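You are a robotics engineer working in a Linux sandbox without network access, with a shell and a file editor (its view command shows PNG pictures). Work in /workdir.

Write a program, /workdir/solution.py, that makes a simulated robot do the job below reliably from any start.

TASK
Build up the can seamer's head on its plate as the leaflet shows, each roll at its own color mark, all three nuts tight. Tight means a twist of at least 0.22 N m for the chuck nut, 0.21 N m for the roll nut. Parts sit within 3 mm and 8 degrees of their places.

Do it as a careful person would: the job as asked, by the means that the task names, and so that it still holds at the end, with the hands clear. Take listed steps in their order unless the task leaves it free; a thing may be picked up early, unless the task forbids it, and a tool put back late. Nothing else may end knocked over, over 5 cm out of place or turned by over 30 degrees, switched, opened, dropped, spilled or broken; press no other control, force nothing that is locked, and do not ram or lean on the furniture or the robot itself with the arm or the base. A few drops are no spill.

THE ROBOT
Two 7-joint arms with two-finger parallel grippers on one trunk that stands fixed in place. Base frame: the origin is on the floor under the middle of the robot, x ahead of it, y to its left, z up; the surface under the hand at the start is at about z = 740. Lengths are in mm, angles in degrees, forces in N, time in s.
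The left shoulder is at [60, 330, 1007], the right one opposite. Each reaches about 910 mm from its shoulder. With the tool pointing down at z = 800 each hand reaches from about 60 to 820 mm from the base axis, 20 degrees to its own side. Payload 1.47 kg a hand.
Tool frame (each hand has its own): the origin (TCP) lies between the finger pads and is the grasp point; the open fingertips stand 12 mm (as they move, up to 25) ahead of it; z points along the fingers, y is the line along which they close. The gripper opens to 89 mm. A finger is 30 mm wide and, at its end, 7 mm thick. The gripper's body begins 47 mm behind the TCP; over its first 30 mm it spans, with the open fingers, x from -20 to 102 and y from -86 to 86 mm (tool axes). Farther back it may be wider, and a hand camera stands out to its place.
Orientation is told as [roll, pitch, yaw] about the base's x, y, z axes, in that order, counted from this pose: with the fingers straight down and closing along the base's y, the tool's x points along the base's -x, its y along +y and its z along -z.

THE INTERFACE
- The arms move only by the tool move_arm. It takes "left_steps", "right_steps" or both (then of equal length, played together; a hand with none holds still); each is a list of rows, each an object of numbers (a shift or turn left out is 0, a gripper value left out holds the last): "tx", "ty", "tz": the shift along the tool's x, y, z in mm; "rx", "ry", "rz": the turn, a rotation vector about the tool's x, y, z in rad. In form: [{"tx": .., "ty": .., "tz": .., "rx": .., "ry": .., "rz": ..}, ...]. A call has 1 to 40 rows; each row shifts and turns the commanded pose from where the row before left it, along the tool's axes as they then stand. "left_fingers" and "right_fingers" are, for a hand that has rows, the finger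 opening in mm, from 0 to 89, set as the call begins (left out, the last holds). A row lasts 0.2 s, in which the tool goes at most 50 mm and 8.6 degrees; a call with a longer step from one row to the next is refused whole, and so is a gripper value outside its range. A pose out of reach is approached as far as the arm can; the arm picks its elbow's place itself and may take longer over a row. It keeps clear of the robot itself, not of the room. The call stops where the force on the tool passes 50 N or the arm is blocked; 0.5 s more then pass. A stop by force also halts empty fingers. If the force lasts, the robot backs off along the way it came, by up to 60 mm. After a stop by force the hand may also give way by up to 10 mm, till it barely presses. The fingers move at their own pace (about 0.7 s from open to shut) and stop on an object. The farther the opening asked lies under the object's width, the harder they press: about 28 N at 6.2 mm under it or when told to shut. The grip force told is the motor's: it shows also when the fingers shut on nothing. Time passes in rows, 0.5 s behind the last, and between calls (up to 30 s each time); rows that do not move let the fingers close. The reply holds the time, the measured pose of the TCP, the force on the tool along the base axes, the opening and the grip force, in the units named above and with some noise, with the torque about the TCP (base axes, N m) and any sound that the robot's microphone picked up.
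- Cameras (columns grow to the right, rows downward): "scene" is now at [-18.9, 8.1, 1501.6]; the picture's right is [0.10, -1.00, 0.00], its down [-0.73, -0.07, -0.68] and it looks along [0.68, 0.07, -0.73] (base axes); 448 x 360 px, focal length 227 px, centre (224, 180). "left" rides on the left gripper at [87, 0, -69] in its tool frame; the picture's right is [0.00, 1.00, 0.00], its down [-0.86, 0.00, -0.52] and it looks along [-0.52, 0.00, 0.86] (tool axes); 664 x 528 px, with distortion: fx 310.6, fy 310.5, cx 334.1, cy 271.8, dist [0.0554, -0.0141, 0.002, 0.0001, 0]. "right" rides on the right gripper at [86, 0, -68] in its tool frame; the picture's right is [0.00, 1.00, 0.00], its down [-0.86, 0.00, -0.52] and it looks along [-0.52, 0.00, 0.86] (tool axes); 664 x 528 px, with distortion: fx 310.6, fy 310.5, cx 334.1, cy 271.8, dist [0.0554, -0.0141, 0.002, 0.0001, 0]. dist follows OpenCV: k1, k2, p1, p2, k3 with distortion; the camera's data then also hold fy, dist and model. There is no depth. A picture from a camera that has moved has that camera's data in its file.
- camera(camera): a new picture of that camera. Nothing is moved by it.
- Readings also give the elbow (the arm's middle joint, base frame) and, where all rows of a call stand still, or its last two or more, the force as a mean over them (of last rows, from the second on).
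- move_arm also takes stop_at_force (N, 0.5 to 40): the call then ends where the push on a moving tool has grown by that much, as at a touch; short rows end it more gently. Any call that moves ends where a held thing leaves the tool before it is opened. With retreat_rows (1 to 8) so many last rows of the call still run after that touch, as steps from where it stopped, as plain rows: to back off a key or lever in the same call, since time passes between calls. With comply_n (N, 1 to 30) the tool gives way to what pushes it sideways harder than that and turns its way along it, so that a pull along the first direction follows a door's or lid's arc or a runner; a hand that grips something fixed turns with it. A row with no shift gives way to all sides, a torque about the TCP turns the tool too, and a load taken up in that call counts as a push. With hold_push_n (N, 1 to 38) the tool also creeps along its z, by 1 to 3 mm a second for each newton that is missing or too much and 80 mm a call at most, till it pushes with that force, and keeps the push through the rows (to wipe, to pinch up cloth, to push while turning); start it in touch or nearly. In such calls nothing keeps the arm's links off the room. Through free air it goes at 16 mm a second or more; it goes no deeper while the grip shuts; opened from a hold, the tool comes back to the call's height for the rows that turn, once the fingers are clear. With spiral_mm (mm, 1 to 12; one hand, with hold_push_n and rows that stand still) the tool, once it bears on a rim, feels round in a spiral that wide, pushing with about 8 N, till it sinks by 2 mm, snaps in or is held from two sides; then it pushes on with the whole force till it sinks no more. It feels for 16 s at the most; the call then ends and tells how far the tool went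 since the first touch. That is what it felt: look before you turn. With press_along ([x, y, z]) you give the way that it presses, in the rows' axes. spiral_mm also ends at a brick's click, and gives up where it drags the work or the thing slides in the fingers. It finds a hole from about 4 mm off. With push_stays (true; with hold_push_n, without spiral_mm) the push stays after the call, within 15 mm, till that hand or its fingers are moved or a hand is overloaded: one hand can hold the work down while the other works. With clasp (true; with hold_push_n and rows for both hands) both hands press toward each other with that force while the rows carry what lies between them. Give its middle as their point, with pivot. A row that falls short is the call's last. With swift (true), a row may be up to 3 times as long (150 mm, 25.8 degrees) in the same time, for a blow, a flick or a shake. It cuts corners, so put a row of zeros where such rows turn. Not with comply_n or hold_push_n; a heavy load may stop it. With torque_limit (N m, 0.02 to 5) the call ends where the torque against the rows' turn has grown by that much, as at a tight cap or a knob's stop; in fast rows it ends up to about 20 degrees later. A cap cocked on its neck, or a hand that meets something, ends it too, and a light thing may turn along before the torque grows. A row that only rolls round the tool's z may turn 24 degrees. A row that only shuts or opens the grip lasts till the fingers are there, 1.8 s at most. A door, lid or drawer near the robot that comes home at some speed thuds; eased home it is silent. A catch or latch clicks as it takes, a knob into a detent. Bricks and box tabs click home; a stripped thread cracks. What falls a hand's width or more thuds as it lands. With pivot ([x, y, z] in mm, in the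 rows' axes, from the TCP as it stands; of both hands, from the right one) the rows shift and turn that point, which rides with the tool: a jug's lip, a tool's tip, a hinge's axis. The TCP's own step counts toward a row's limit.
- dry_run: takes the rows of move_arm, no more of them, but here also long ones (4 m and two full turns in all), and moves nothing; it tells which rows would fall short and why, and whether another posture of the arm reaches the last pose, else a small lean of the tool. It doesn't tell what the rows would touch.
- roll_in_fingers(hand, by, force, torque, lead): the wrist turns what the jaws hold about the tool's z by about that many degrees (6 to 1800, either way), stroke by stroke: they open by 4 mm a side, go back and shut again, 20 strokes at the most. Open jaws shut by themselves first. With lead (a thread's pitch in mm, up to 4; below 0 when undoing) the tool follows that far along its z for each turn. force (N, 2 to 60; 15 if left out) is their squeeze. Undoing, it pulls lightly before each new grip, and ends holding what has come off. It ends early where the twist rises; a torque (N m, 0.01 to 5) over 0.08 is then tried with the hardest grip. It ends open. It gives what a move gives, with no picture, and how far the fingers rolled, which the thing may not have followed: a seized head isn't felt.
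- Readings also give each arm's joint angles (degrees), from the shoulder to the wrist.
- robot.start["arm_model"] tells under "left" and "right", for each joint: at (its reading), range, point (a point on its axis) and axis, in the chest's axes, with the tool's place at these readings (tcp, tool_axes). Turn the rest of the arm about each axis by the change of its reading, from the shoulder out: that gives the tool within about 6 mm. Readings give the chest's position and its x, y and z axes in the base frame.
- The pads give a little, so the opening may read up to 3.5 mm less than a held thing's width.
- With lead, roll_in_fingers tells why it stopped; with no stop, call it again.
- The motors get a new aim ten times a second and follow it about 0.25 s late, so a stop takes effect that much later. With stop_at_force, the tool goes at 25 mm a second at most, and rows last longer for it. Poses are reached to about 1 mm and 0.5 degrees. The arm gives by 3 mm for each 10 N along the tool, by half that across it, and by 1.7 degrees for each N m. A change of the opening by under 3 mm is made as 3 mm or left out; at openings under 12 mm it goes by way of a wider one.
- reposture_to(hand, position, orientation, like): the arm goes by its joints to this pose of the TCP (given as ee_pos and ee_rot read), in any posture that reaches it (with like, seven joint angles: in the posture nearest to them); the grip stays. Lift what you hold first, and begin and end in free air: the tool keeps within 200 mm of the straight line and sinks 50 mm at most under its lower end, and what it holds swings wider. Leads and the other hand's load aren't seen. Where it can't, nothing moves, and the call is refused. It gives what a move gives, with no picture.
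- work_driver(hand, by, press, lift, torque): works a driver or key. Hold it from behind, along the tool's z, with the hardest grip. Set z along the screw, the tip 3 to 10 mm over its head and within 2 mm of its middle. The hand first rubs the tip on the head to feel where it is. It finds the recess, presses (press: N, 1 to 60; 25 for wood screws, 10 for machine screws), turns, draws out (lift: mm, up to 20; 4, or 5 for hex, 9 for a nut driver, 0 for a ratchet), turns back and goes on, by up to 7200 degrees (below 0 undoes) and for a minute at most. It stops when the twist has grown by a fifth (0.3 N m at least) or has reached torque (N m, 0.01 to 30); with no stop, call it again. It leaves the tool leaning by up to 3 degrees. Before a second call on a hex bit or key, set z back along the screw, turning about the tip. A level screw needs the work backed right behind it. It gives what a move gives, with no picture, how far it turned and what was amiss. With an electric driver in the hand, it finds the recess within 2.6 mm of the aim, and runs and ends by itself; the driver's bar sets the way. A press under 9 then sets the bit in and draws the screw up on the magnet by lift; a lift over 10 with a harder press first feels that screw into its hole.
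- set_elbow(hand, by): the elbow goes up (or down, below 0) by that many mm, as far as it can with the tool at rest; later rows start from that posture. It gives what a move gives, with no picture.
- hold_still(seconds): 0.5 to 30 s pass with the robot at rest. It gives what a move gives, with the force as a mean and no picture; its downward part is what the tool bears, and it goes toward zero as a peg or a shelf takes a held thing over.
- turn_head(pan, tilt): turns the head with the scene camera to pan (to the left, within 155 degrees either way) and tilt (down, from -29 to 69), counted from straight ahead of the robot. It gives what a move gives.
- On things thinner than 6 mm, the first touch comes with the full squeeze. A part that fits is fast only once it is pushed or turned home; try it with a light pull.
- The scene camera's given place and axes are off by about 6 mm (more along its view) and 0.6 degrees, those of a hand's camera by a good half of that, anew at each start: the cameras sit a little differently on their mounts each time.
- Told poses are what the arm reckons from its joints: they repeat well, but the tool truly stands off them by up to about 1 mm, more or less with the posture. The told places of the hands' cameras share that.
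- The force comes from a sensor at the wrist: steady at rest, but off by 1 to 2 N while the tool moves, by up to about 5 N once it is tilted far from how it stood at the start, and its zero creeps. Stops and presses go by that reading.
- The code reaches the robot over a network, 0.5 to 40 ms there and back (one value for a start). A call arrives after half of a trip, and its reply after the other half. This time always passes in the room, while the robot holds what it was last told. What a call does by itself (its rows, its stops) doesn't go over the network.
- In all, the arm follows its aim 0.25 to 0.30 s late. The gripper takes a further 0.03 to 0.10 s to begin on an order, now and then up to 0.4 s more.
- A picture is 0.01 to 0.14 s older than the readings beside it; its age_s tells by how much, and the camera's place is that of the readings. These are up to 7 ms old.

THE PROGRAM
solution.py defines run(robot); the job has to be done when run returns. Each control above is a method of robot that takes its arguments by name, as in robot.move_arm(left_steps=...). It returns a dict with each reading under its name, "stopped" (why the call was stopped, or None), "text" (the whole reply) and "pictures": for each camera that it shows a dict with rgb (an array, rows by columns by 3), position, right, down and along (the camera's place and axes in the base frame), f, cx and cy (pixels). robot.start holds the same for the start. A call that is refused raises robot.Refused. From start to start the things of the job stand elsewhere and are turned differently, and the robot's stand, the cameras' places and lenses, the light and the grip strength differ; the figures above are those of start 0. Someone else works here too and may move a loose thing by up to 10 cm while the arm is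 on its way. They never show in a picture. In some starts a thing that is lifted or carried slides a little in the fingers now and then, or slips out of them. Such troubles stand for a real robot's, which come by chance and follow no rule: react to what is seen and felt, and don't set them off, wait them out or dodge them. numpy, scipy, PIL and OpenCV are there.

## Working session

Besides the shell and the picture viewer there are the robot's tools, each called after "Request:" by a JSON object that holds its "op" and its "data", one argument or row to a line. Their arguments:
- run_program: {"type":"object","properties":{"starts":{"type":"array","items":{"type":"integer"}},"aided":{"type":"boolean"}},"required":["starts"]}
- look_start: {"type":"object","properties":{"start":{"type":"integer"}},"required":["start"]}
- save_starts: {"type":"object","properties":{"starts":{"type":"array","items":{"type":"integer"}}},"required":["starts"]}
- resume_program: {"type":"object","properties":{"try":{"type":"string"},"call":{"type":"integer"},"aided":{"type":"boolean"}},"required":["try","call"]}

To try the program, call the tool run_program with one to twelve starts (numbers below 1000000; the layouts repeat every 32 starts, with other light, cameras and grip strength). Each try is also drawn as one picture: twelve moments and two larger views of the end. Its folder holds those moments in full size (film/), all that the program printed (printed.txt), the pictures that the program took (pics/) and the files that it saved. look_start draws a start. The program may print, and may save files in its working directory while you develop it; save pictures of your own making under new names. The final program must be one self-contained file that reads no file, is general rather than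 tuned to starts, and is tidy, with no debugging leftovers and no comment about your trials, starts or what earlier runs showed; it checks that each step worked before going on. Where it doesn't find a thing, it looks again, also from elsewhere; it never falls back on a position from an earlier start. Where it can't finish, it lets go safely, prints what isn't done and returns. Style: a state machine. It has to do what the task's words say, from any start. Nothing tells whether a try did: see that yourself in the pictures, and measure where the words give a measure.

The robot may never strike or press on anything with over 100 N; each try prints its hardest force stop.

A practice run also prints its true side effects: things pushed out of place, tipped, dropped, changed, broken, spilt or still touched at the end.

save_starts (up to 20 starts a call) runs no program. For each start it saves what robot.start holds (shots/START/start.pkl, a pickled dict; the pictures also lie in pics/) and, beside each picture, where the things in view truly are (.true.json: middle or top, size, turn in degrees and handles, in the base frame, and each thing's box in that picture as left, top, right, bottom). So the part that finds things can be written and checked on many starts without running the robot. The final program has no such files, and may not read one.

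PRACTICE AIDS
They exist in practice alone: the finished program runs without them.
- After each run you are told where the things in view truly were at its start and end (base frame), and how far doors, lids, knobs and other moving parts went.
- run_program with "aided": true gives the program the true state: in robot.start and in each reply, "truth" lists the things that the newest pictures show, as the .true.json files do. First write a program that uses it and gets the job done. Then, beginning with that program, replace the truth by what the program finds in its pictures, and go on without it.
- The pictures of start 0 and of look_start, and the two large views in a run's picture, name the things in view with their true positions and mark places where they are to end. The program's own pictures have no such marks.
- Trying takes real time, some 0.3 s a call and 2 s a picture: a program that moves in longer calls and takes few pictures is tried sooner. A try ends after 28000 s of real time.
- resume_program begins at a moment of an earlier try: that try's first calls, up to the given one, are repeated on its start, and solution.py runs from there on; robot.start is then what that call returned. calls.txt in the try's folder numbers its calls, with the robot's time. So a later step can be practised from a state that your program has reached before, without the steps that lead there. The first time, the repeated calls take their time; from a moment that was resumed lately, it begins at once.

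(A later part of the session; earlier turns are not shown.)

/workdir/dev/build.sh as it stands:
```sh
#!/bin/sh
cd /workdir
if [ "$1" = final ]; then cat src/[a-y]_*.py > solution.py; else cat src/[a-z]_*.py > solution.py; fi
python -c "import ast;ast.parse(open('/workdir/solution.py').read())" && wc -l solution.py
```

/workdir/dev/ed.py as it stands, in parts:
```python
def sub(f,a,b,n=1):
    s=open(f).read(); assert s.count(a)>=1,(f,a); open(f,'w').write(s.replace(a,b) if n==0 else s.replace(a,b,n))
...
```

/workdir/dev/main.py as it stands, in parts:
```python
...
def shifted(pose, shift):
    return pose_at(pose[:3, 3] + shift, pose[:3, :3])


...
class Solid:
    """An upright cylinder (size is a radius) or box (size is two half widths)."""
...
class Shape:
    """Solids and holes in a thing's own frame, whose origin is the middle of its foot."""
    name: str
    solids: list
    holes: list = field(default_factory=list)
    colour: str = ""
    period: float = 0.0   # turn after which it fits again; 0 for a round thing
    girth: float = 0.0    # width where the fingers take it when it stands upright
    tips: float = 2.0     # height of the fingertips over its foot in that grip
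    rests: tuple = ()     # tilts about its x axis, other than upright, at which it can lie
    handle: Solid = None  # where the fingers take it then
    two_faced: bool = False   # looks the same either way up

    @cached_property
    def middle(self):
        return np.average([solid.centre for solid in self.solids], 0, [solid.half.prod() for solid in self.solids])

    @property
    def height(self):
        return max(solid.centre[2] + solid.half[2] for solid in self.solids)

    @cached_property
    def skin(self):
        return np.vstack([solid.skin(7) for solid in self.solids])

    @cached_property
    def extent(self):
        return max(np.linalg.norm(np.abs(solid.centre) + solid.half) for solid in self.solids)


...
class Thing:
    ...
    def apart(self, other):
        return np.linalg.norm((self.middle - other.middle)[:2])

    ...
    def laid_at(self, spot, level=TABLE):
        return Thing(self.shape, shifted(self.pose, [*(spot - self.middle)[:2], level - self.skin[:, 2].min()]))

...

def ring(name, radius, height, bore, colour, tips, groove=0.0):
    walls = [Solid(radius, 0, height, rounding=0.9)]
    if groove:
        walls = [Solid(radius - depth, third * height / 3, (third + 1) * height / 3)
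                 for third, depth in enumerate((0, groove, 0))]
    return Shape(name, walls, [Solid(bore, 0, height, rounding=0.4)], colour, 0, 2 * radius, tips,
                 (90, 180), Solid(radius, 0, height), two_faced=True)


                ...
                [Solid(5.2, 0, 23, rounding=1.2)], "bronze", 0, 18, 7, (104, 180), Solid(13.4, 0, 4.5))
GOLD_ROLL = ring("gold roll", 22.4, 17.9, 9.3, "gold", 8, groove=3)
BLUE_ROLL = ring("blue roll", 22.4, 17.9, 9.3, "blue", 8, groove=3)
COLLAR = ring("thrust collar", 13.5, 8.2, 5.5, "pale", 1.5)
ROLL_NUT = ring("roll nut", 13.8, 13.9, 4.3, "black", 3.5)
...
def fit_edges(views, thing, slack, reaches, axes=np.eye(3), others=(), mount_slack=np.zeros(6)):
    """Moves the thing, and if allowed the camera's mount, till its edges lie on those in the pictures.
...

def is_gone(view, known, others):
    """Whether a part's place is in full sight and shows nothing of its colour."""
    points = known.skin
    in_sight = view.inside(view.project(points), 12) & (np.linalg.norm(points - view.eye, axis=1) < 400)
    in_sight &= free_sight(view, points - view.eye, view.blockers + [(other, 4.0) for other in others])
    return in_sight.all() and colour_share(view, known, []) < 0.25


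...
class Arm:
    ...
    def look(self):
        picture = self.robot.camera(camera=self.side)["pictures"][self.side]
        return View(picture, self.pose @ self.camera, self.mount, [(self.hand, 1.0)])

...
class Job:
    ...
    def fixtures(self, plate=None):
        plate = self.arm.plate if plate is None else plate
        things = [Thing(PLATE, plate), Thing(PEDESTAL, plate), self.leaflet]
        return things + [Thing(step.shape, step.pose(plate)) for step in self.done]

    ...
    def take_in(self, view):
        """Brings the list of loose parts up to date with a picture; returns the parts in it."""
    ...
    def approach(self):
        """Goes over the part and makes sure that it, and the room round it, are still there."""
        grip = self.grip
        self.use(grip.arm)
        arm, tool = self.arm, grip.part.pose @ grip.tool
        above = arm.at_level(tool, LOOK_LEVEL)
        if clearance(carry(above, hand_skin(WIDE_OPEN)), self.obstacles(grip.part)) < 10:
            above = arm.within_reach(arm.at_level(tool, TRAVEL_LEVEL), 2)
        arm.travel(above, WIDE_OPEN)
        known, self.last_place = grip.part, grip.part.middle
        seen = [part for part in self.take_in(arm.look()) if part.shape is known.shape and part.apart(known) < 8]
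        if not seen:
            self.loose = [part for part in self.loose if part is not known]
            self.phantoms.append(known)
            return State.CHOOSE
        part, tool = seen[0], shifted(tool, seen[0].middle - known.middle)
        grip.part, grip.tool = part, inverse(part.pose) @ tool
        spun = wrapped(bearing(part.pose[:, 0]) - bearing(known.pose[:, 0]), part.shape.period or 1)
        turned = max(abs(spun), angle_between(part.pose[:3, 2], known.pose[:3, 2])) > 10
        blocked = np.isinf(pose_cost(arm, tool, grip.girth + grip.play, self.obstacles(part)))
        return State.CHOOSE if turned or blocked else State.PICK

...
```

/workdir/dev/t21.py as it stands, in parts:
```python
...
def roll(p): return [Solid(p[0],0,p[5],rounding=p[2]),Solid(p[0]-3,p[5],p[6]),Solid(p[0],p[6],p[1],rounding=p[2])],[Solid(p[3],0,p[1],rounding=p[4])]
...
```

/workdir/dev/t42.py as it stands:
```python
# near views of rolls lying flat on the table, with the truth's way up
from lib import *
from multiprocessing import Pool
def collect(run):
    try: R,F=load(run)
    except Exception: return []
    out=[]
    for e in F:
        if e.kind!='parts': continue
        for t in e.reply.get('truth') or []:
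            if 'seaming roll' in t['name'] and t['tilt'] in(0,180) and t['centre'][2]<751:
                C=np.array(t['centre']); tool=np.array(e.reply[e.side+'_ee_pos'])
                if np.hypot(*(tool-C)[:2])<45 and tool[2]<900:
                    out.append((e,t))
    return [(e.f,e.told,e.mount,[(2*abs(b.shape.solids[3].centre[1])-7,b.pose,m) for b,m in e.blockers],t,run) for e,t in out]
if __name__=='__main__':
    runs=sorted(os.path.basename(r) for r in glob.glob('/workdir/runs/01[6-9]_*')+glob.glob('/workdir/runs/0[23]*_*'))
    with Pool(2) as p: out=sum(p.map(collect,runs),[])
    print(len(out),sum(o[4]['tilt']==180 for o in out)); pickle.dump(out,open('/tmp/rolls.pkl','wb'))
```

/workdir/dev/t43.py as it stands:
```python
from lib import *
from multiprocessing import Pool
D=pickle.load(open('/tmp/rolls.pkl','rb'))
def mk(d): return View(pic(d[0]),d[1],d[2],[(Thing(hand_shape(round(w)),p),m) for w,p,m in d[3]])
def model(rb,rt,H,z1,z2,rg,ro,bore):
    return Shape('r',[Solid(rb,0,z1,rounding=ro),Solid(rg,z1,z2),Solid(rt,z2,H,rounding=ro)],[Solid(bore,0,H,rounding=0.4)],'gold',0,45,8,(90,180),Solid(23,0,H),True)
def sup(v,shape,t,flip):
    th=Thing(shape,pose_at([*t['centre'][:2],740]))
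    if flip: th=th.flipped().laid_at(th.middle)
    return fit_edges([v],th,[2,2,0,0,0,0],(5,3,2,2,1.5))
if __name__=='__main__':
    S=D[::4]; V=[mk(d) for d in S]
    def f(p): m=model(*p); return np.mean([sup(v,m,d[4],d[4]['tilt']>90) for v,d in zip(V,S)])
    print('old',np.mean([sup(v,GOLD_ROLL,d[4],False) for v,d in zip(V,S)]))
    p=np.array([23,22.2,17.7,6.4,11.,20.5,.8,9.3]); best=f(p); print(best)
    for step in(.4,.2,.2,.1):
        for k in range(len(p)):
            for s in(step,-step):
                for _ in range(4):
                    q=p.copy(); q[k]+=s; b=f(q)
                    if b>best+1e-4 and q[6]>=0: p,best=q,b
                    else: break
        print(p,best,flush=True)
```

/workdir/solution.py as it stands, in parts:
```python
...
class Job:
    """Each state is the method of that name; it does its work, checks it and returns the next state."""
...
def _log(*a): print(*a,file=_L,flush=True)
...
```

```bash
cd /workdir/dev; sed -i "s/tool=np.array(e.reply\[e.side+'_ee_pos'\])/tool=e.blockers[0][0].pose[:3,3]/" t42.py; time python t42.py; nproc; time timeout 540 python t43.py
```

```text
192 3
2
old 0.7380644756421649
0.7856222477975576
[23.  22.2 17.7  6.8 10.2 20.9  0.8  9.3] 0.8013173720097729
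[23.  22.2 17.5  6.4 10.4 20.9  0.6  9.5] 0.81195212317761
[22.8 22.2 17.5  6.4 10.6 20.9  0.4  9.5] 0.8173335310003975
[22.9 22.1 17.3  6.4 10.4 21.   0.2  9.5] 0.827099897835188
real	0m2.470s
user	0m2.517s
sys	0m0.269s

real	1m20.931s
user	1m18.918s
sys	0m0.162s
```

```bash
cd /workdir/dev; cat > t44.py <<'E'
from t43 import *
def both(i):
    d=D[i]; v=mk(d); out=[]
    for p in PS:
        m=model(*p); out.append((sup(v,m,d[4],False),sup(v,m,d[4],True)))
    return out
PS=[[22.9,22.1,17.3,6.4,10.4,21.,.2,9.5],[23.,22.2,17.7,6.4,11,20.7,.6,9.4]]
if __name__=='__main__':
    with Pool(2) as p: r=np.array(p.map(both,range(len(D))))
    fl=np.array([d[4]['tilt']>90 for d in D])
    for k in range(len(PS)):
        m=r[:,k,0]-r[:,k,1]
        print('upright margins',np.percentile(m[~fl],[0,1,5,25,50,75,100]),'flipped',m[fl], r[fl,k])
        print([(D[i][5],D[i][4]['name'][:4],round(m[i],2)) for i in np.argsort(m)[:12]])
E
time python t44.py
```

```text
upright margins [0.02 0.03 0.07 0.18 0.27 0.32 0.43] flipped [-0.13 -0.28 -0.16] [[0.52 0.65]
 [0.45 0.74]
 [0.47 0.63]]
[('021_start130', 'blue', np.float64(-0.28)), ('024_start55', 'blue', np.float64(-0.16)), ('020_start104', 'gold', np.float64(-0.13)), ('021_start129', 'blue', np.float64(0.02)), ('016_start38', 'blue', np.float64(0.02)), ('022_start165', 'blue', np.float64(0.03)), ('022_start166', 'blue', np.float64(0.05)), ('022_start162', 'blue', np.float64(0.06)), ('019_start97', 'blue', np.float64(0.06)), ('018_start70', 'blue', np.float64(0.07)), ('021_start135', 'blue', np.float64(0.07)), ('024_start54', 'gold', np.float64(0.07))]
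upright margins [0.05 0.06 0.09 0.15 0.22 0.28 0.4 ] flipped [-0.13 -0.23 -0.15] [[0.52 0.64]
 [0.5  0.73]
 [0.48 0.63]]
[('021_start130', 'blue', np.float64(-0.23)), ('024_start55', 'blue', np.float64(-0.15)), ('020_start104', 'gold', np.float64(-0.13)), ('022_start162', 'blue', np.float64(0.05)), ('021_start129', 'blue', np.float64(0.05)), ('021_start136', 'blue', np.float64(0.06)), ('021_start135', 'blue', np.float64(0.07)), ('016_start39', 'blue', np.float64(0.07)), ('016_start38', 'blue', np.float64(0.08)), ('024_start54', 'gold', np.float64(0.08)), ('022_start162', 'gold', np.float64(0.08)), ('016_start37', 'blue', np.float64(0.08))]
real	0m9.535s
user	0m17.079s
sys	0m0.229s
```

```bash
cd /workdir/dev; cp -r ../src /tmp/src_v7; cat ed.py; cat > e50.py <<'E'
from ed import *
sub(G,'''def ring(name, radius, height, bore, colour, tips, groove=0.0):
    walls = [Solid(radius, 0, height, rounding=0.9)]
    if groove:
        walls = [Solid(radius - depth, third * height / 3, (third + 1) * height / 3)
                 for third, depth in enumerate((0, groove, 0))]
    return Shape(name, walls, [Solid(bore, 0, height, rounding=0.4)], colour, 0, 2 * radius, tips,
                 (90, 180), Solid(radius, 0, height), two_faced=True)
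''','''def ring(name, radius, height, bore, colour, tips, walls=None):
    return Shape(name, walls or [Solid(radius, 0, height, rounding=0.9)], [Solid(bore, 0, height, rounding=0.4)],
                 colour, 0, 2 * radius, tips, (90, 180), Solid(radius, 0, height), two_faced=True)
''')
sub(G,'''GOLD_ROLL = ring("gold roll", 22.4, 17.9, 9.3, "gold", 8, groove=3)
BLUE_ROLL = ring("blue roll", 22.4, 17.9, 9.3, "blue", 8, groove=3)
''','''ROLL_WALLS = [Solid(23, 0, 6.4, rounding=0.6), Solid(20.7, 6.4, 11), Solid(22.2, 11, 17.7, rounding=0.6)]
GOLD_ROLL = ring("gold roll", 22.4, 17.7, 9.4, "gold", 8, ROLL_WALLS)
BLUE_ROLL = ring("blue roll", 22.4, 17.7, 9.4, "blue", 8, ROLL_WALLS)
''')
sub(G,"two_faced: bool = False   # looks the same either way up","two_faced: bool = False   # looks much the same either way up")
sub(V,'''def is_gone(view''','''def tell_way_up(view, roll, others):
    """Flips a roll that lies flat if a close view fits better so; its foot is its wider flange."""
    ways = replace(roll), roll.flipped().laid_at(roll.middle)
    kept, flipped = (fit_edges([view], way, [2, 2, 0, 0, 0, 0], (5, 3, 2, 2, 1.5), others=others) for way in ways)
    roll.pose = ways[int(flipped > kept + 0.03)].pose


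def is_gone(view''')
sub(J,'''        known, self.last_place = grip.part, grip.part.middle
        seen = [part for part in self.take_in(arm.look()) if part.shape is known.shape and part.apart(known) < 8]
''','''        known, self.last_place, view = grip.part, grip.part.middle, arm.look()
        seen = [part for part in self.take_in(view) if part.shape is known.shape and part.apart(known) < 8]
''')
sub(J,'''        part, tool = seen[0], shifted(tool, seen[0].middle - known.middle)
''','''        part = seen[0]
        if part.shape in self.upset & {GOLD_ROLL, BLUE_ROLL} and part.rest != 90 and not part.astray:
            tell_way_up(view, part, self.fixtures())
        tool = shifted(tool, part.middle - known.middle)
''')
E
python e50.py; ./build.sh; grep -n "def t27\|argv" t27.py | head; cat inj_sum.py; cat nat_sum.py; cat show.sh
```

```text
def sub(f,a,b,n=1):
    s=open(f).read(); assert s.count(a)>=1,(f,a); open(f,'w').write(s.replace(a,b) if n==0 else s.replace(a,b,n))
def between(f,a,b,new):
    s=open(f).read(); i=s.index(a); j=s.index(b,i) if b else len(s); open(f,'w').write(s[:i]+new+s[j:])
G,V,M,P,J,Z=['/workdir/src/'+f for f in('a_geometry.py','b_vision.py','c_motion.py','d_plan.py','e_job.py','z_debug.py')]
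1726 solution.py
22:TUM=int(sys.argv[1])
24:    with Pool(2) as p: out=sum(p.map(one,sys.argv[2:],1),[])
import sys,re
for run in sys.argv[1:]:
    print('==',run); line=''; last=None
    for l in open(run+'/debug.txt'):
        if l.startswith('INJECT'): print(line); line=l.strip()+': '; last=None
        elif l.startswith('  TILTED') and line:
            t=[(a[0][:12],a[2]) for a in eval(l[9:]) if a[1][2]<800]
            if t and t!=last: line+=str(t)+' '; last=t
        elif re.match('[A-Z_]+ ',l) and line:
            line+={'SET_DOWN':'D','SEARCH':'S','CHOOSE':'','APPROACH':'a','PICK':'p','FIT':'F','CHECK':'c','TIGHTEN':'T','RECOVER':'R'}.get(l.split()[0],l.split()[0])
        elif l.startswith('  !!'): line+='!('+l[5:].strip()[9:40]+')'
        elif l.startswith('  twist'): line+='('+l.split()[1]+')'
    print(line)
import sys,re
for run in sys.argv[1:]:
    line=''; last=None
    for l in open(run+'/debug.txt'):
        if l.startswith('  TILTED'):
            t=[(a[0][:12],round(a[2],-1)) for a in eval(l[9:])]
            if t and t!=last: line+=str(t)+' '; last=t
        elif re.match('[A-Z_]+ ',l):
            line+={'SURVEY':'V','SET_DOWN':'D','SEARCH':'S','CHOOSE':'','APPROACH':'a','PICK':'p','FIT':'F','CHECK':'c','TIGHTEN':'T','RECOVER':'R','FINISH':'.'}.get(l.split()[0],l.split()[0])
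        elif l.startswith('  !!'): line+='!('+l[5:].strip()[9:40]+')'
        elif l.startswith('  twist'): line+='('+l.split()[1][:4]+')'
        elif l.startswith('  stray') and 'None' not in l: line+='*'
    print(run[-4:],line.replace('apFc','|'))
#!/bin/sh
# compact log
sed 's/ J \[[^]]*\]//; s/_steps//; s/_fingers/_f/; s/stop_at_force/saf/' $1/debug.txt | cut -c1-${2:-220}
```

```bash
cd /workdir/dev; cat > inject3.py <<'E'

# ---- practice only: a roll is made to end up upside down, to try the recovery
_choose=Job.choose; _pick=Job.pick; _hit=set()
def _c(self):
    s=self.todo[0].shape if self.todo else None
    if s in (GOLD_ROLL,BLUE_ROLL) and s not in _hit and s not in self.upset:
        for p in self.loose:
            if p.shape is s: p.pose=p.flipped().pose; _hit.add(s); _log('INJECT',s.name)
    return _choose(self)
def _p(self):
    nxt=_pick(self)
    if self.arm.held.shape in _hit: self.upset.add(self.arm.held.shape)
    return nxt
Job.choose=_c; Job.pick=_p
E
./build.sh; cat inject3.py >> ../solution.py; time python t27.py 0 019_start43 019_start44 2>&1 | tail -20
```

```text
1726 solution.py
blue roll      far  {'ok': 9, 'miss': 0, 'wrong': 0, 'ghost': 0} err [1.38 2.71]
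blue roll      near {'ok': 2, 'miss': 0, 'wrong': 0, 'ghost': 0} err [1.28 1.34]
bushing        far  {'ok': 34, 'miss': 0, 'wrong': 0, 'ghost': 0} err [0.85 1.93]
bushing        near {'ok': 8, 'miss': 0, 'wrong': 0, 'ghost': 0} err [0.98 2.21]
chuck nut      far  {'ok': 8, 'miss': 0, 'wrong': 0, 'ghost': 0} err [0.76 1.29]
chuck nut      near {'ok': 2, 'miss': 0, 'wrong': 0, 'ghost': 0} err [0.56 0.62]
chuck spacer   far  {'ok': 17, 'miss': 0, 'wrong': 0, 'ghost': 0} err [0.74 2.65]
chuck spacer   near {'ok': 2, 'miss': 0, 'wrong': 0, 'ghost': 0} err [1.42 1.87]
gold roll      far  {'ok': 13, 'miss': 0, 'wrong': 0, 'ghost': 0} err [0.63 2.4 ]
gold roll      near {'ok': 4, 'miss': 0, 'wrong': 0, 'ghost': 0} err [0.56 0.76]
roll arm       far  {'ok': 4, 'miss': 0, 'wrong': 0, 'ghost': 0} err [1.   1.47]
roll arm       near {'ok': 5, 'miss': 0, 'wrong': 0, 'ghost': 0} err [1.11 1.79]
roll nut       far  {'ok': 14, 'miss': 0, 'wrong': 0, 'ghost': 0} err [1.32 2.66]
roll nut       near {'ok': 9, 'miss': 0, 'wrong': 0, 'ghost': 0} err [0.48 1.38]
seaming chuck  far  {'ok': 10, 'miss': 0, 'wrong': 0, 'ghost': 0} err [1.   1.76]
seaming chuck  near {'ok': 2, 'miss': 0, 'wrong': 0, 'ghost': 0} err [1.07 1.48]
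thrust collar  far  {'ok': 35, 'miss': 0, 'wrong': 0, 'ghost': 0} err [0.9  2.24]
thrust collar  near {'ok': 12, 'miss': 0, 'wrong': 0, 'ghost': 0} err [1.33 1.99]
time                {'ok': 64, 'miss': 0, 'wrong': 0, 'ghost': 0} err [1.54 3.7 ]
real	0m47.465s
user	1m31.886s
sys	0m0.314s
```

Request:
{"op": "run_program", "data": {
  "starts": [80,81,82,83,84,85],
  "aided": true
}}

```text
start 80: the program ran to its end; ended at 1491 s after 457 calls; force stops 0; side effects: none; picture: runs/025_start80/film.png
truly, at the start (base frame, mm): chuck spacer middle [763.0, 264.0, 749.0], turned 130.0 degrees; seaming chuck middle [855.0, -200.0, 748.0], turned -39.0 degrees; roll arm middle [691.0, 507.0, 770.0], turned -108.0 degrees; bronze bushing middle [598.0, 310.0, 751.0], turned 75.0 degrees; gold seaming roll middle [617.0, -58.0, 748.0], turned 124.0 degrees; thrust collar middle [768.0, 193.0, 744.0], turned 15.0 degrees; roll arm middle [673.0, -232.0, 770.0], turned 108.0 degrees; bronze bushing middle [497.0, 108.0, 751.0], turned -57.0 degrees; blue seaming roll middle [720.0, 360.0, 748.0], turned -171.0 degrees; thrust collar middle [487.0, -99.0, 744.0], turned -143.0 degrees; chuck nut middle [548.0, -61.0, 748.0], turned 10.0 degrees; roll nut middle [695.0, 423.0, 747.0], turned 179.0 degrees; roll nut middle [570.0, -293.0, 747.0], turned -110.0 degrees
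truly, at the end (base frame, mm): chuck spacer middle [640.0, 110.0, 793.0], turned 120.0 degrees; seaming chuck middle [640.0, 110.0, 811.0], turned 1.0 degrees; roll arm middle [640.0, 168.0, 814.0], turned -91.0 degrees; gold seaming roll middle [639.0, 168.0, 811.0], turned 104.0 degrees; thrust collar middle [639.0, 168.0, 825.0], turned 14.0 degrees; roll arm middle [640.0, 52.0, 814.0], turned -91.0 degrees; blue seaming roll middle [640.0, 52.0, 811.0], turned -129.0 degrees; thrust collar middle [640.0, 52.0, 825.0], turned -145.0 degrees; chuck nut middle [640.0, 110.0, 828.0], turned 10.0 degrees; roll nut middle [640.0, 168.0, 836.0], turned 145.0 degrees; roll nut middle [640.0, 52.0, 836.0], turned -91.0 degrees
The chuck nut is tight: it bore 0.37 N m.
PICK: the gold roll slipped out
PICK: the gold roll slipped out
PICK: the blue roll slipped out
PICK: the blue roll slipped out
The roll nut is tight: it bore 0.31 N m.
The roll nut is tight: it bore 0.35 N m.
The head is built up and its three nuts are tight.
calls 457 t 1490.5

start 81: the program ran to its end; ended at 1577 s after 486 calls; force stops 0; side effects: none; picture: runs/025_start81/film.png
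truly, at the start (base frame, mm): chuck spacer middle [724.0, 122.0, 749.0], turned -102.0 degrees; seaming chuck middle [586.0, -232.0, 748.0], turned 97.0 degrees; roll arm middle [466.0, 334.0, 770.0], turned -168.0 degrees; bronze bushing middle [737.0, 370.0, 751.0], turned -121.0 degrees; gold seaming roll middle [605.0, -131.0, 748.0], turned 61.0 degrees; thrust collar middle [564.0, 123.0, 744.0], turned 103.0 degrees; roll arm middle [749.0, -116.0, 770.0], turned 125.0 degrees; bronze bushing middle [649.0, -300.0, 751.0], turned 96.0 degrees; blue seaming roll middle [648.0, 251.0, 748.0], turned 2.0 degrees; thrust collar middle [745.0, -349.0, 744.0], turned 81.0 degrees; chuck nut middle [475.0, -175.0, 748.0], turned -170.0 degrees; roll nut middle [552.0, 398.0, 747.0], turned 177.0 degrees; roll nut middle [679.0, -193.0, 747.0], turned 132.0 degrees
truly, at the end (base frame, mm): seaming chuck middle [640.0, 10.0, 811.0], turned 89.0 degrees; roll arm middle [640.0, 68.0, 814.0], turned -91.0 degrees; gold seaming roll middle [639.0, 67.0, 811.0], turned 37.0 degrees; thrust collar middle [639.0, 68.0, 825.0], turned 103.0 degrees; roll arm middle [640.0, -48.0, 814.0], turned -91.0 degrees; blue seaming roll middle [640.0, -48.0, 811.0], turned -65.0 degrees; thrust collar middle [640.0, -48.0, 825.0], turned 90.0 degrees; chuck nut middle [640.0, 10.0, 828.0], turned -176.0 degrees; roll nut middle [640.0, 68.0, 836.0], turned 133.0 degrees; roll nut middle [640.0, -48.0, 836.0], turned 114.0 degrees
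The chuck nut is tight: it bore 0.32 N m.
The roll nut is tight: it bore 0.37 N m.
PICK: the fingers missed the roll nut
The roll nut is tight: it bore 0.38 N m.
The head is built up and its three nuts are tight.
calls 486 t 1577.0

start 82: the program ran to its end; ended at 1565 s after 503 calls; force stops 0; side effects: none; picture: runs/025_start82/film.png
truly, at the start (base frame, mm): chuck spacer middle [564.0, 374.0, 749.0], turned -144.0 degrees; seaming chuck middle [695.0, -378.0, 748.0], turned -7.0 degrees; roll arm middle [440.0, 47.0, 770.0], turned 108.0 degrees; bronze bushing middle [589.0, 160.0, 751.0], turned 67.0 degrees; gold seaming roll middle [691.0, -288.0, 748.0], turned 14.0 degrees; thrust collar middle [872.0, 359.0, 744.0], turned 126.0 degrees; roll arm middle [776.0, 28.0, 770.0], turned -177.0 degrees; bronze bushing middle [432.0, -122.0, 751.0], turned -66.0 degrees; blue seaming roll middle [753.0, 231.0, 748.0], turned 170.0 degrees; thrust collar middle [654.0, -173.0, 744.0], turned 102.0 degrees; chuck nut middle [497.0, -62.0, 748.0], turned 87.0 degrees; roll nut middle [485.0, 291.0, 747.0], turned -161.0 degrees; roll nut middle [602.0, -278.0, 747.0], turned -158.0 degrees
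truly, at the end (base frame, mm): seaming chuck middle [640.0, 10.0, 811.0], turned -1.0 degrees; roll arm middle [640.0, 68.0, 814.0], turned -91.0 degrees; gold seaming roll middle [640.0, 68.0, 811.0], turned 75.0 degrees; thrust collar middle [640.0, -48.0, 825.0], turned 84.0 degrees; roll arm middle [640.0, -48.0, 814.0], turned -91.0 degrees; blue seaming roll middle [640.0, -49.0, 811.0], turned 28.0 degrees; thrust collar middle [640.0, 68.0, 825.0], turned 132.0 degrees; chuck nut middle [640.0, 10.0, 828.0], turned 68.0 degrees; roll nut middle [640.0, 68.0, 836.0], turned 166.0 degrees
The chuck nut is tight: it bore 0.33 N m.
The roll nut is tight: it bore 0.28 N m.
The roll nut is tight: it bore 0.30 N m.
The head is built up and its three nuts are tight.
calls 503 t 1565.0

start 83: the program ran to its end; ended at 1400 s after 430 calls; force stops 0; side effects: none; picture: runs/025_start83/film.png
truly, at the start (base frame, mm): chuck spacer middle [696.0, -144.0, 749.0], turned 12.0 degrees; seaming chuck middle [688.0, 145.0, 748.0], turned -125.0 degrees; roll arm middle [590.0, 376.0, 770.0], turned -81.0 degrees; bronze bushing middle [591.0, 139.0, 751.0], turned -86.0 degrees; gold seaming roll middle [613.0, -200.0, 748.0], turned -130.0 degrees; thrust collar middle [593.0, 223.0, 744.0], turned -35.0 degrees; roll arm middle [446.0, 12.0, 770.0], turned 68.0 degrees; bronze bushing middle [719.0, -87.0, 751.0], turned -109.0 degrees; blue seaming roll middle [693.0, 234.0, 748.0], turned -107.0 degrees; thrust collar middle [636.0, -131.0, 744.0], turned -4.0 degrees; chuck nut middle [451.0, -323.0, 748.0], turned 153.0 degrees; roll nut middle [530.0, 179.0, 747.0], turned -79.0 degrees; roll nut middle [762.0, -368.0, 747.0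], turned 149.0 degrees
truly, at the end (base frame, mm): seaming chuck middle [640.0, 10.0, 811.0], turned -90.0 degrees; roll arm middle [640.0, 68.0, 814.0], turned -91.0 degrees; gold seaming roll middle [641.0, 68.0, 811.0], turned -94.0 degrees; thrust collar middle [640.0, 68.0, 825.0], turned -35.0 degrees; roll arm middle [640.0, -48.0, 814.0], turned -91.0 degrees; blue seaming roll middle [640.0, -48.0, 811.0], turned -165.0 degrees; thrust collar middle [640.0, -48.0, 825.0], turned 5.0 degrees; chuck nut middle [640.0, 10.0, 828.0], turned 164.0 degrees; roll nut middle [640.0, 68.0, 836.0], turned -99.0 degrees; roll nut middle [640.0, -48.0, 836.0], turned 169.0 degrees
The chuck nut is tight: it bore 0.35 N m.
The roll nut is tight: it bore 0.33 N m.
The roll nut is tight: it bore 0.33 N m.
The head is built up and its three nuts are tight.
calls 430 t 1400.3

start 84: the program ran to its end; ended at 1429 s after 438 calls; force stops 0; side effects: none; picture: runs/025_start84/film.png
truly, at the start (base frame, mm): chuck spacer middle [523.0, -21.0, 749.0], turned -145.0 degrees; seaming chuck middle [749.0, 115.0, 748.0], turned 98.0 degrees; roll arm middle [470.0, 291.0, 770.0], turned -167.0 degrees; bronze bushing middle [756.0, 264.0, 751.0], turned 68.0 degrees; gold seaming roll middle [746.0, -132.0, 748.0], turned -117.0 degrees; thrust collar middle [785.0, 328.0, 744.0], turned -154.0 degrees; roll arm middle [663.0, -15.0, 770.0], turned 73.0 degrees; bronze bushing middle [495.0, 122.0, 751.0], turned 143.0 degrees; blue seaming roll middle [650.0, 248.0, 748.0], turned 79.0 degrees; thrust collar middle [774.0, 36.0, 744.0], turned -92.0 degrees; chuck nut middle [556.0, -201.0, 748.0], turned 8.0 degrees; roll nut middle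 [568.0, 257.0, 747.0], turned 73.0 degrees; roll nut middle [547.0, -283.0, 747.0], turned 78.0 degrees
truly, at the end (base frame, mm): chuck spacer middle [640.0, 110.0, 793.0], turned -125.0 degrees; seaming chuck middle [640.0, 110.0, 811.0], turned 90.0 degrees; roll arm middle [640.0, 168.0, 814.0], turned -91.0 degrees; gold seaming roll middle [640.0, 168.0, 811.0], turned -142.0 degrees; roll arm middle [640.0, 52.0, 814.0], turned -91.0 degrees; blue seaming roll middle [639.0, 52.0, 811.0], turned -133.0 degrees; thrust collar middle [639.0, 52.0, 825.0], turned -85.0 degrees; chuck nut middle [640.0, 110.0, 828.0], turned 12.0 degrees; roll nut middle [640.0, 52.0, 836.0], turned 98.0 degrees
The chuck nut is tight: it bore 0.36 N m.
PICK: the fingers missed the bushing
The roll nut is tight: it bore 0.33 N m.
The roll nut is tight: it bore 0.31 N m.
The head is built up and its three nuts are tight.
calls 438 t 1428.9

start 85: the program ran to its end; ended at 1461 s after 436 calls; force stops 0; side effects: none; picture: runs/025_start85/film.png
truly, at the start (base frame, mm): chuck spacer middle [484.0, 186.0, 749.0], turned -160.0 degrees; seaming chuck middle [477.0, 2.0, 748.0], turned 173.0 degrees; roll arm middle [573.0, 171.0, 770.0], turned 85.0 degrees; bronze bushing middle [751.0, 287.0, 751.0], turned 33.0 degrees; gold seaming roll middle [686.0, -120.0, 748.0], turned 99.0 degrees; thrust collar middle [731.0, 193.0, 744.0], turned -168.0 degrees; roll arm middle [604.0, -143.0, 770.0], turned -32.0 degrees; bronze bushing middle [773.0, -124.0, 751.0], turned -86.0 degrees; blue seaming roll middle [656.0, 284.0, 748.0], turned 44.0 degrees; thrust collar middle [570.0, -246.0, 744.0], turned 32.0 degrees; chuck nut middle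 [477.0, -251.0, 748.0], turned 164.0 degrees; roll nut middle [570.0, 303.0, 747.0], turned -30.0 degrees; roll nut middle [779.0, -239.0, 747.0], turned 21.0 degrees
truly, at the end (base frame, mm): seaming chuck middle [640.0, 10.0, 811.0], turned 180.0 degrees; roll arm middle [640.0, 68.0, 814.0], turned -91.0 degrees; gold seaming roll middle [640.0, 68.0, 811.0], turned 114.0 degrees; thrust collar middle [640.0, 68.0, 825.0], turned -169.0 degrees; roll arm middle [639.0, -48.0, 814.0], turned -91.0 degrees; blue seaming roll middle [639.0, -48.0, 811.0], turned -6.0 degrees; thrust collar middle [639.0, -49.0, 825.0], turned 61.0 degrees; chuck nut middle [640.0, 10.0, 828.0], turned 168.0 degrees; roll nut middle [640.0, 68.0, 836.0], turned -60.0 degrees; roll nut middle [639.0, -48.0, 836.0], turned 29.0 degrees
PICK: the fingers missed the seaming chuck
The chuck nut is tight: it bore 0.34 N m.
SET_DOWN: the gold roll slipped out
The roll nut is tight: it bore 0.30 N m.
The roll nut is tight: it bore 0.31 N m.
The head is built up and its three nuts are tight.
calls 436 t 1461.3
```

```bash
cd /workdir; python dev/nat_sum.py runs/025_*; for r in runs/025_*; do grep TILTED $r/debug.txt | tail -1; grep -n "TILTED\|^FINISH" $r/debug.txt | tail -2 | cut -c1-120; done; cat dev/ends.py
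```

```text
rt80 V|apD[('seaming chuc', 0)] ||TcTcT(0.37)c||||INJECTap!(he gold roll slipped out)RS*ap!(he gold roll slipped out)RS*|INJECTapD[('blue seaming', 90)] ap!(he blue roll slipped out)RS*ap!(he blue roll slipped out)RS[('blue seaming', 180)] *aapD[('blue seaming', 90)] aapD[('blue seaming', 10)] ||||TcTcT(0.31)c|TcTcT(0.35)c.
rt81 VS|||TcTcT(0.32)c||||INJECTapD[('gold seaming', 90)] apD[('gold seaming', 170)] a[('gold seaming', 180)] apD[('gold seaming', 90)] aapD[('gold seaming', 10)] |INJECTapD[('blue seaming', 90)] apD[('blue seaming', 170)] a[('blue seaming', 180)] apD[('blue seaming', 90)] aapD[('blue seaming', 10)] ||||TcTcT(0.37)capF[('roll nut', 40)] cp!(the fingers missed the roll nut)RcpD[('roll nut', 90)] aapD[('roll nut', 20)] |TcTcT(0.38)c.
rt82 V|||TcTcT(0.33)c|apD[('roll arm', 0)] |||INJECTapD[('gold seaming', 90)] aapD[('gold seaming', 170)] a[('gold seaming', 180)] apD[('gold seaming', 90)] apD[('gold seaming', 10)] |INJECTapD[('blue seaming', 90)] apD[('blue seaming', 170)] a[('blue seaming', 180)] apD[('blue seaming', 90)] apD[('blue seaming', 10)] ||apD[('thrust colla', 0)] ||TcTcT(0.28)c|TcTcT(0.30)c.
rt83 V|||TcTcT(0.35)c||||INJECTapD[('gold seaming', 90)] apD[('gold seaming', 170)] a[('gold seaming', 180)] apD[('gold seaming', 90)] apD[('gold seaming', 10)] |INJECTapD[('blue seaming', 90)] apD[('blue seaming', 170)] a[('blue seaming', 180)] apD[('blue seaming', 90)] aapD[('blue seaming', 10)] ||a||TcTcT(0.33)ca|TcTcT(0.33)c.
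rt84 V|||TcTcT(0.36)c||ap!(the fingers missed the bushing)RS||INJECTapD[('gold seaming', 90)] apD[('gold seaming', 170)] a[('gold seaming', 180)] apD[('gold seaming', 90)] apD[('gold seaming', 10)] |INJECTapD[('blue seaming', 90)] apD[('blue seaming', 170)] a[('blue seaming', 180)] apD[('blue seaming', 90)] apD[('blue seaming', 20)] ||apD[('thrust colla', 10)] ||TcTcT(0.33)c|TcTcT(0.31)c.
rt85 V|ap!(the fingers missed the seaming )RS||TcTcT(0.34)c||||INJECTapD[('gold seaming', 90)] apD[('gold seaming', 170)] a[('gold seaming', 180)] apD[('gold seaming', 90)] !(he gold roll slipped out)RS*apD[('gold seaming', 10)] |INJECTapD[('blue seaming', 90)] apD[('blue seaming', 170)] aapD[('blue seaming', 90)] apD[('blue seaming', 10)] ||||TcTcT(0.30)c|TcTcT(0.31)c.
  TILTED [('blue seaming roll', [559.0, 308.0, 872.0], 12, -65.0)]
457:  TILTED [('blue seaming roll', [559.0, 308.0, 872.0], 12, -65.0)]
675:FINISH  #456 t1486
  TILTED [('roll nut', [594.0, -258.0, 871.0], 20, 106.0)]
677:  TILTED [('roll nut', [594.0, -258.0, 871.0], 20, 106.0)]
743:FINISH  #485 t1573
  TILTED [('thrust collar', [482.0, 28.0, 862.0], 5, 86.0)]
529:  TILTED [('thrust collar', [482.0, 28.0, 862.0], 5, 86.0)]
731:FINISH  #502 t1561
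  TILTED [('blue seaming roll', [461.0, -14.0, 872.0], 12, 175.0)]
444:  TILTED [('blue seaming roll', [461.0, -14.0, 872.0], 12, 175.0)]
650:FINISH  #429 t1397
  TILTED [('thrust collar', [678.0, 290.0, 860.0], 6, -73.0)]
518:  TILTED [('thrust collar', [678.0, 290.0, 860.0], 6, -73.0)]
661:FINISH  #437 t1425
  TILTED [('blue seaming roll', [462.0, 126.0, 872.0], 12, -14.0)]
466:  TILTED [('blue seaming roll', [462.0, 126.0, 872.0], 12, -14.0)]
657:FINISH  #435 t1458
import sys,glob,json,cv2,numpy as np
ims=[]
for run in sys.argv[1:]:
    f=sorted(glob.glob(run+'/pics/*.png'),key=lambda f:int(f.split('/')[-1].split('_')[0]))[-1]
    im=cv2.imread(f); im=cv2.resize(im[:470,20:644],(468,352),interpolation=cv2.INTER_AREA)
    cv2.putText(im,run.split('start')[-1],(4,22),0,.8,(0,255,255),2); ims.append(im)
while len(ims)%4: ims.append(ims[0]*0)
cv2.imwrite('/workdir/pics/a.png',np.vstack([np.hstack(ims[i:i+4]) for i in range(0,len(ims),4)]))
```

```bash
cd /workdir; dev/show.sh runs/025_start80 260 | awk '/INJECT gold/{f=1} f' | grep -v "seen #" | head -90
```

```text
INJECT gold roll
CHOOSE gold roll #180 t562
  grip right gold roll [618.67 -60.06 757.41] cost 78 [-150.   55.    0.] False 
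APPROACH gold roll #180 t562
    #181 t570 glide<travel l {'left': 18, 'left_f': 89.0} [589.6, 529.6, 1001.7] [-0.2, -0.1, -133.7] w 88.7 F [1.0, 0.1, -0.2] T [-0.02, 0.13, 0.0]  
    #182 t574 glide<travel r {'right': 17, 'right_f': 89.0} [611.5, -65.7, 839.0] [0.5, 55.1, -149.7] w 88.7 F [0.4, 0.6, -0.8] T [-0.04, -0.09, -0.09]  
PICK gold roll #183 t574
    #184 t576 glide<pick r {'right': 5, 'right_f': 58.8} [609.0, -64.9, 839.3] [0.5, 55.1, -149.7] w 58.7 F [0.3, 0.4, -0.8] T [-0.02, -0.09, -0.08]  
    #185 t580 feel_to<pick r {'right': 18, 'saf': 8} [610.3, -64.8, 767.9] [0.5, 55.1, -149.6] w 58.7 F [0.3, 0.3, -1.0] T [0.0, -0.1, -0.08]  
    #186 t582 set_f<pick r {'right': 1, 'right_fingers': 0.0} [610.6, -64.3, 768.3] [0.3, 54.9, -149.8] w 45.6 F [0.0, 0.7, -0.7] T [-0.06, -0.1, -0.11]  
    #187 t584 rise<pick r {'right': 9} [610.2, -64.2, 851.7] [0.2, 54.9, -149.9] w 0.0 F [0.5, 0.3, -0.3] T [-0.03, -0.05, -0.07] stopped in row 6 (right hand): the held thing left the tool; the commanded pose is now the measured one 
  !! Dropped the gold roll slipped out
RECOVER gold roll #187 t584
    #188 t585 rise<recover r {'right': 5} [609.8, -63.8, 883.7] [0.2, 54.9, -149.9] w 0.0 F [0.4, 0.4, -0.9] T [-0.01, -0.09, -0.09]  
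    #189 t589 glide<travel r {'right': 12, 'right_f': 89.0} [590.5, -311.0, 1000.5] [0.0, -0.1, -173.7] w 88.7 F [0.0, -0.3, -0.3] T [0.05, 0.0, 0.01]  
SEARCH gold roll #190 t591
    #191 t594 glide<travel r {'right': 11, 'right_f': 89.0} [610.4, -64.1, 960.5] [-0.2, 0.0, -154.1] w 88.7 F [0.3, -0.4, 0.2] T [0.05, 0.05, 0.01]  
    #193 t599 glide<travel r {'right': 20, 'right_f': 89.0} [610.3, -64.1, 960.5] [-0.2, -0.1, -34.3] w 88.7 F [0.2, -0.4, -0.1] T [0.06, 0.04, 0.0]  
    #195 t608 glide<travel r {'right': 35, 'right_f': 89.0} [610.2, -64.4, 960.3] [-0.1, -0.1, 86.1] w 88.7 F [0.4, -0.3, -0.3] T [0.05, 0.07, 0.0]  
  stray ('gold roll', array([623., -61., 748.]), 1, np.float64(1.12))
  stray None
CHOOSE gold roll #196 t608
  grip left gold roll [622.93 -61.29 740.  ] cost 0 [150.   0.   0.] True 
APPROACH gold roll #196 t608
    #197 t618 glide<travel r {'right': 11, 'right_f': 89.0} [589.6, -310.8, 1000.2] [0.1, -0.2, 62.4] w 88.7 F [0.4, -0.4, 0.0] T [0.06, 0.07, 0.01]  
    #198 t620 set_posture<park<use r {'position': [589.6, -310.8, 1000.2], 'orientation': [0.1, -0.2, 62.4], 'like': [2.076279056758347, 15.0, 0.0, 95.0, 0.0, 70.0, 119.67627905675833]} [589.3, -310.8, 999.7] [0.0, -0.3, 62.2] w 88.7 F [0.3, -0.3, -0.1] T [0.0
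    #199 t626 glide<travel l {'left': 26, 'left_f': 89.0} [622.4, -61.6, 838.0] [0.0, -0.2, 150.2] w 88.7 F [0.7, 0.3, 0.4] T [-0.04, 0.11, -0.02]  
PICK gold roll #200 t626
    #201 t628 glide<pick l {'left': 5, 'left_f': 58.8} [622.6, -60.6, 838.3] [0.0, -0.2, 150.2] w 58.7 F [0.7, 0.0, 0.3] T [-0.02, 0.1, 0.0]  
    #202 t632 feel_to<pick l {'left': 17, 'saf': 8} [622.2, -60.8, 771.1] [-0.1, -0.3, 149.7] w 58.7 F [1.1, 0.2, 0.2] T [-0.05, 0.15, -0.01]  
    #203 t634 set_f<pick l {'left': 1, 'left_fingers': 0.0} [622.4, -60.8, 771.4] [-0.1, -0.2, 149.7] w 44.8 F [1.3, 0.3, 0.1] T [-0.07, 0.18, -0.01]  
    #204 t635 rise<pick l {'left': 9} [621.9, -60.3, 840.7] [0.0, 0.1, 149.8] w 0.0 F [1.0, 0.4, 0.5] T [-0.07, 0.16, -0.02] stopped in row 5 (left hand): the held thing left the tool; the commanded pose is now the measured one 
  !! Dropped the gold roll slipped out
RECOVER gold roll #204 t635
    #205 t637 rise<recover l {'left': 6} [621.9, -60.5, 881.4] [-0.1, 0.0, 149.7] w 0.0 F [1.2, -0.1, -0.2] T [0.01, 0.17, -0.02]  
SEARCH gold roll #206 t640
    #207 t644 glide<travel l {'left': 21, 'left_f': 89.0} [588.7, 530.5, 998.4] [0.3, -0.1, -154.8] w 88.7 F [1.3, 0.1, 0.3] T [-0.03, 0.18, -0.02]  
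    #208 t647 glide<travel r {'right': 12, 'right_f': 89.0} [621.7, -60.4, 961.5] [0.0, -0.1, 85.8] w 88.7 F [0.4, -0.4, 0.1] T [0.06, 0.06, 0.01]  
    #210 t653 glide<travel r {'right': 20, 'right_f': 89.0} [621.4, -60.3, 960.6] [-0.1, 0.1, -154.2] w 88.7 F [0.5, -0.3, -0.2] T [0.04, 0.08, 0.0]  
    #212 t658 glide<travel r {'right': 20, 'right_f': 89.0} [622.1, -60.6, 961.4] [0.3, 0.0, -34.5] w 88.7 F [0.3, -0.3, -0.4] T [0.04, 0.06, 0.0]  
  stray ('gold roll', array([620., -68., 747.]), 2, np.float64(1.14))
  stray None
CHOOSE gold roll #213 t658
  grip left gold roll [619.88 -67.45 740.  ] cost 0 [140.   0.   0.] True 
APPROACH gold roll #213 t658
    #214 t669 glide<travel r {'right': 12, 'right_f': 89.0} [590.8, -310.5, 1001.8] [0.0, 0.1, -57.7] w 88.7 F [0.1, -0.4, -0.2] T [0.06, 0.02, 0.01]  
    #215 t671 set_posture<park<use r {'position': [590.8, -310.5, 1001.8], 'orientation': [0.0, 0.1, -57.7], 'like': [2.1039289429796186, 15.0, 0.0, 95.0, 0.0, 70.0, -120.19607105702039]} [591.1, -310.7, 1002.3] [-0.2, 0.2, -57.5] w 88.7 F [0.1, -0.2, 0.0] T [
    #216 t676 glide<travel l {'left': 26, 'left_f': 89.0} [620.3, -67.0, 836.2] [0.2, 0.1, 139.9] w 88.7 F [1.2, 0.4, 0.0] T [-0.07, 0.15, -0.01]  
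PICK gold roll #217 t676
    #218 t679 glide<pick l {'left': 5, 'left_f': 58.8} [620.3, -67.1, 836.4] [0.2, 0.1, 139.9] w 58.7 F [1.3, 0.5, 0.0] T [-0.08, 0.19, 0.0]  
    #219 t683 feel_to<pick l {'left': 17, 'saf': 8} [620.6, -67.2, 772.0] [-0.2, -0.2, 139.9] w 58.7 F [1.1, 0.0, -0.1] T [0.0, 0.16, -0.01]  
    #220 t684 set_f<pick l {'left': 1, 'left_fingers': 0.0} [620.6, -67.3, 772.0] [-0.2, -0.2, 139.9] w 44.8 F [1.1, -0.1, -0.2] T [0.01, 0.15, 0.0]  
    #221 t687 rise<pick l {'left': 9} [620.6, -67.8, 887.4] [-0.2, -0.3, 139.9] w 44.8 F [0.7, 0.4, -1.5] T [-0.07, 0.09, -0.01]  
FIT gold roll #221 t687
    #222 t690 glide<travel l {'left': 11} [639.0, 168.2, 887.4] [-0.2, 0.0, 120.2] w 44.1 F [1.5, 0.2, -1.4] T [-0.04, 0.21, -0.01]  
  held #223 sup 0.56 [0. 0. 0.] [0. 0. 0.]
  plate sup 0.72 [-0.09 -0.23]
    #224 t692 glide<fit l {'left': 9} [640.1, 168.4, 880.8] [-0.2, 0.0, 120.2] w 44.1 F [1.0, 0.8, -1.6] T [-0.12, 0.13, -0.01]  
    #225 t698 feel_to<lower l {'left': 24, 'saf': 8} [640.6, 168.2, 835.8] [-0.2, 0.0, 120.2] w 44.1 F [-0.4, 1.1, 3.1] T [-0.08, 0.22, 0.0]  
    #226 t699 set_f<let_go l {'left': 1, 'left_fingers': 51.8} [640.6, 168.2, 835.8] [-0.2, 0.0, 120.2] w 51.7 F [0.9, 0.4, 0.1] T [-0.07, 0.12, 0.0]  
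CHECK gold roll #226 t699
    #227 t701 rise<see_post l {'left': 6} [640.8, 167.6, 878.3] [-0.2, 0.0, 120.2] w 51.7 F [0.9, 0.1, 0.0] T [-0.01, 0.13, 0.0]  
    #228 t702 set_f<see_post l {'left': 1, 'left_fingers': 89.0} [640.8, 167.6, 878.3] [-0.2, 0.0, 120.2] w 88.3 F [1.2, 0.3, 0.0] T [-0.04, 0.17, 0.0]  
  plate sup 0.74 [ 0.1  -0.11]
  post #229 sup 0.66 [0.25 0.21 0.77]
INJECT blue roll
CHOOSE blue roll #229 t702
  grip left blue roll [719.67 360.12 757.41] cost 78 [-170.   55.    0.] False 
APPROACH blue roll #229 t702
    #230 t709 glide<travel l {'left': 21, 'left_f': 89.0} [711.0, 358.8, 839.3] [-0.1, 55.0, -170.4] w 88.3 F [1.3, 0.6, 0.2] T [-0.11, 0.15, -0.08]  
PICK blue roll #231 t709
    #232 t712 glide<pick l {'left': 5, 'left_f': 58.8} [709.7, 358.8, 839.1] [-0.1, 55.0, -170.0] w 58.3 F [1.0, 0.5, 0.1] T [-0.11, 0.11, -0.09]  
    #233 t716 feel_to<pick l {'left': 18, 'saf': 8} [709.3, 358.8, 766.1] [-0.1, 54.9, -169.9] w 58.3 F [1.2, 0.4, 0.3] T [-0.1, 0.16, -0.06]  
    #234 t717 set_f<pick l {'left': 1, 'left_fingers': 0.0} [709.4, 358.8, 766.3] [-0.1, 55.0, -169.9] w 45.6 F [1.4, 0.5, 0.2] T [-0.11, 0.15, -0.07]  
    #235 t720 rise<pick l {'left': 9} [708.8, 359.1, 882.9] [-0.1, 55.0, -170.0] w 45.6 F [1.2, 0.8, -2.0] T [-0.12, 0.09, -0.11]  
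SET_DOWN blue roll #235 t720
    #236 t725 glide<travel l {'left': 18} [600.7, 330.6, 887.9] [0.4, -34.8, -120.5] w 45.6 F [1.3, 0.3, -1.1] T [0.02, 0.11, -0.09]  
  TILTED [('blue seaming roll', [591.0, 315.0, 877.0], 90, 157.0)]
  held #237 sup 0.45 [0. 0. 0.] [0. 0. 0.]
    #238 t727 glide<travel l {'left': 5} [600.2, 330.6, 888.4] [-0.1, -35.0, -120.3] w 45.6 F [0.9, 0.4, -1.2] T [0.0, 0.07, -0.04]  
    #239 t733 feel_to<set_down l {'left': 27, 'saf': 6} [600.5, 331.0, 781.7] [-0.1, -35.0, -119.7] w 45.6 F [1.2, 0.2, -1.5] T [-0.01, 0.11, -0.08]  
    #240 t735 feel_to<set_down l {'left': 13, 'saf': 4} [601.0, 332.3, 773.3] [-0.1, -35.1, -119.7] w 45.6 F [1.1, 0.3, 0.2] T [-0.04, 0.1, -0.06] stopped in row 11 (left hand): TOUCH 
    #241 t736 set_f<let_go l {'left': 1, 'left_fingers': 58.8} [601.0, 332.3, 773.3] [-0.1, -35.1, -119.7] w 59.3 F [1.0, 0.0, 0.1] T [0.01, 0.11, -0.08]  
    #242 t739 rise<set_down l {'left': 9} [600.8, 331.6, 885.9] [0.0, -35.1, -119.8] w 59.3 F [0.9, -0.1, -0.1] T [-0.01, 0.12, -0.08]  
CHOOSE blue roll #242 t739
  grip right blue roll [596.6  324.65 762.78] cost 16 [-119.7   45.     0. ] False 
APPROACH blue roll #242 t739
    #243 t747 glide<travel l {'left': 11, 'left_f': 89.0} [590.3, 530.2, 999.6] [0.0, 0.0, -99.4] w 88.7 F [1.1, 0.2, -0.1] T [-0.03, 0.17, -0.02]  
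    #244 t749 set_posture<park<use l {'position': [590.3, 530.2, 999.6], 'orientation': [0.0, 0.0, -99.4], 'like': [-20.682632839502514, 15.0, 0.0, 95.0, 0.0, 70.0, 59.91736716049752]} [589.9, 530.0, 999.9] [0.2, 0.1, -99.5] w 88.7 F [0.9, 0.5, -0.2] T [-0.07,
    #245 t755 glide<travel r {'right': 27, 'right_f': 89.0} [588.0, 306.9, 840.0] [0.3, 45.1, -119.6] w 88.7 F [0.2, -0.1, 0.0] T [-0.02, 0.0, -0.03]  
```

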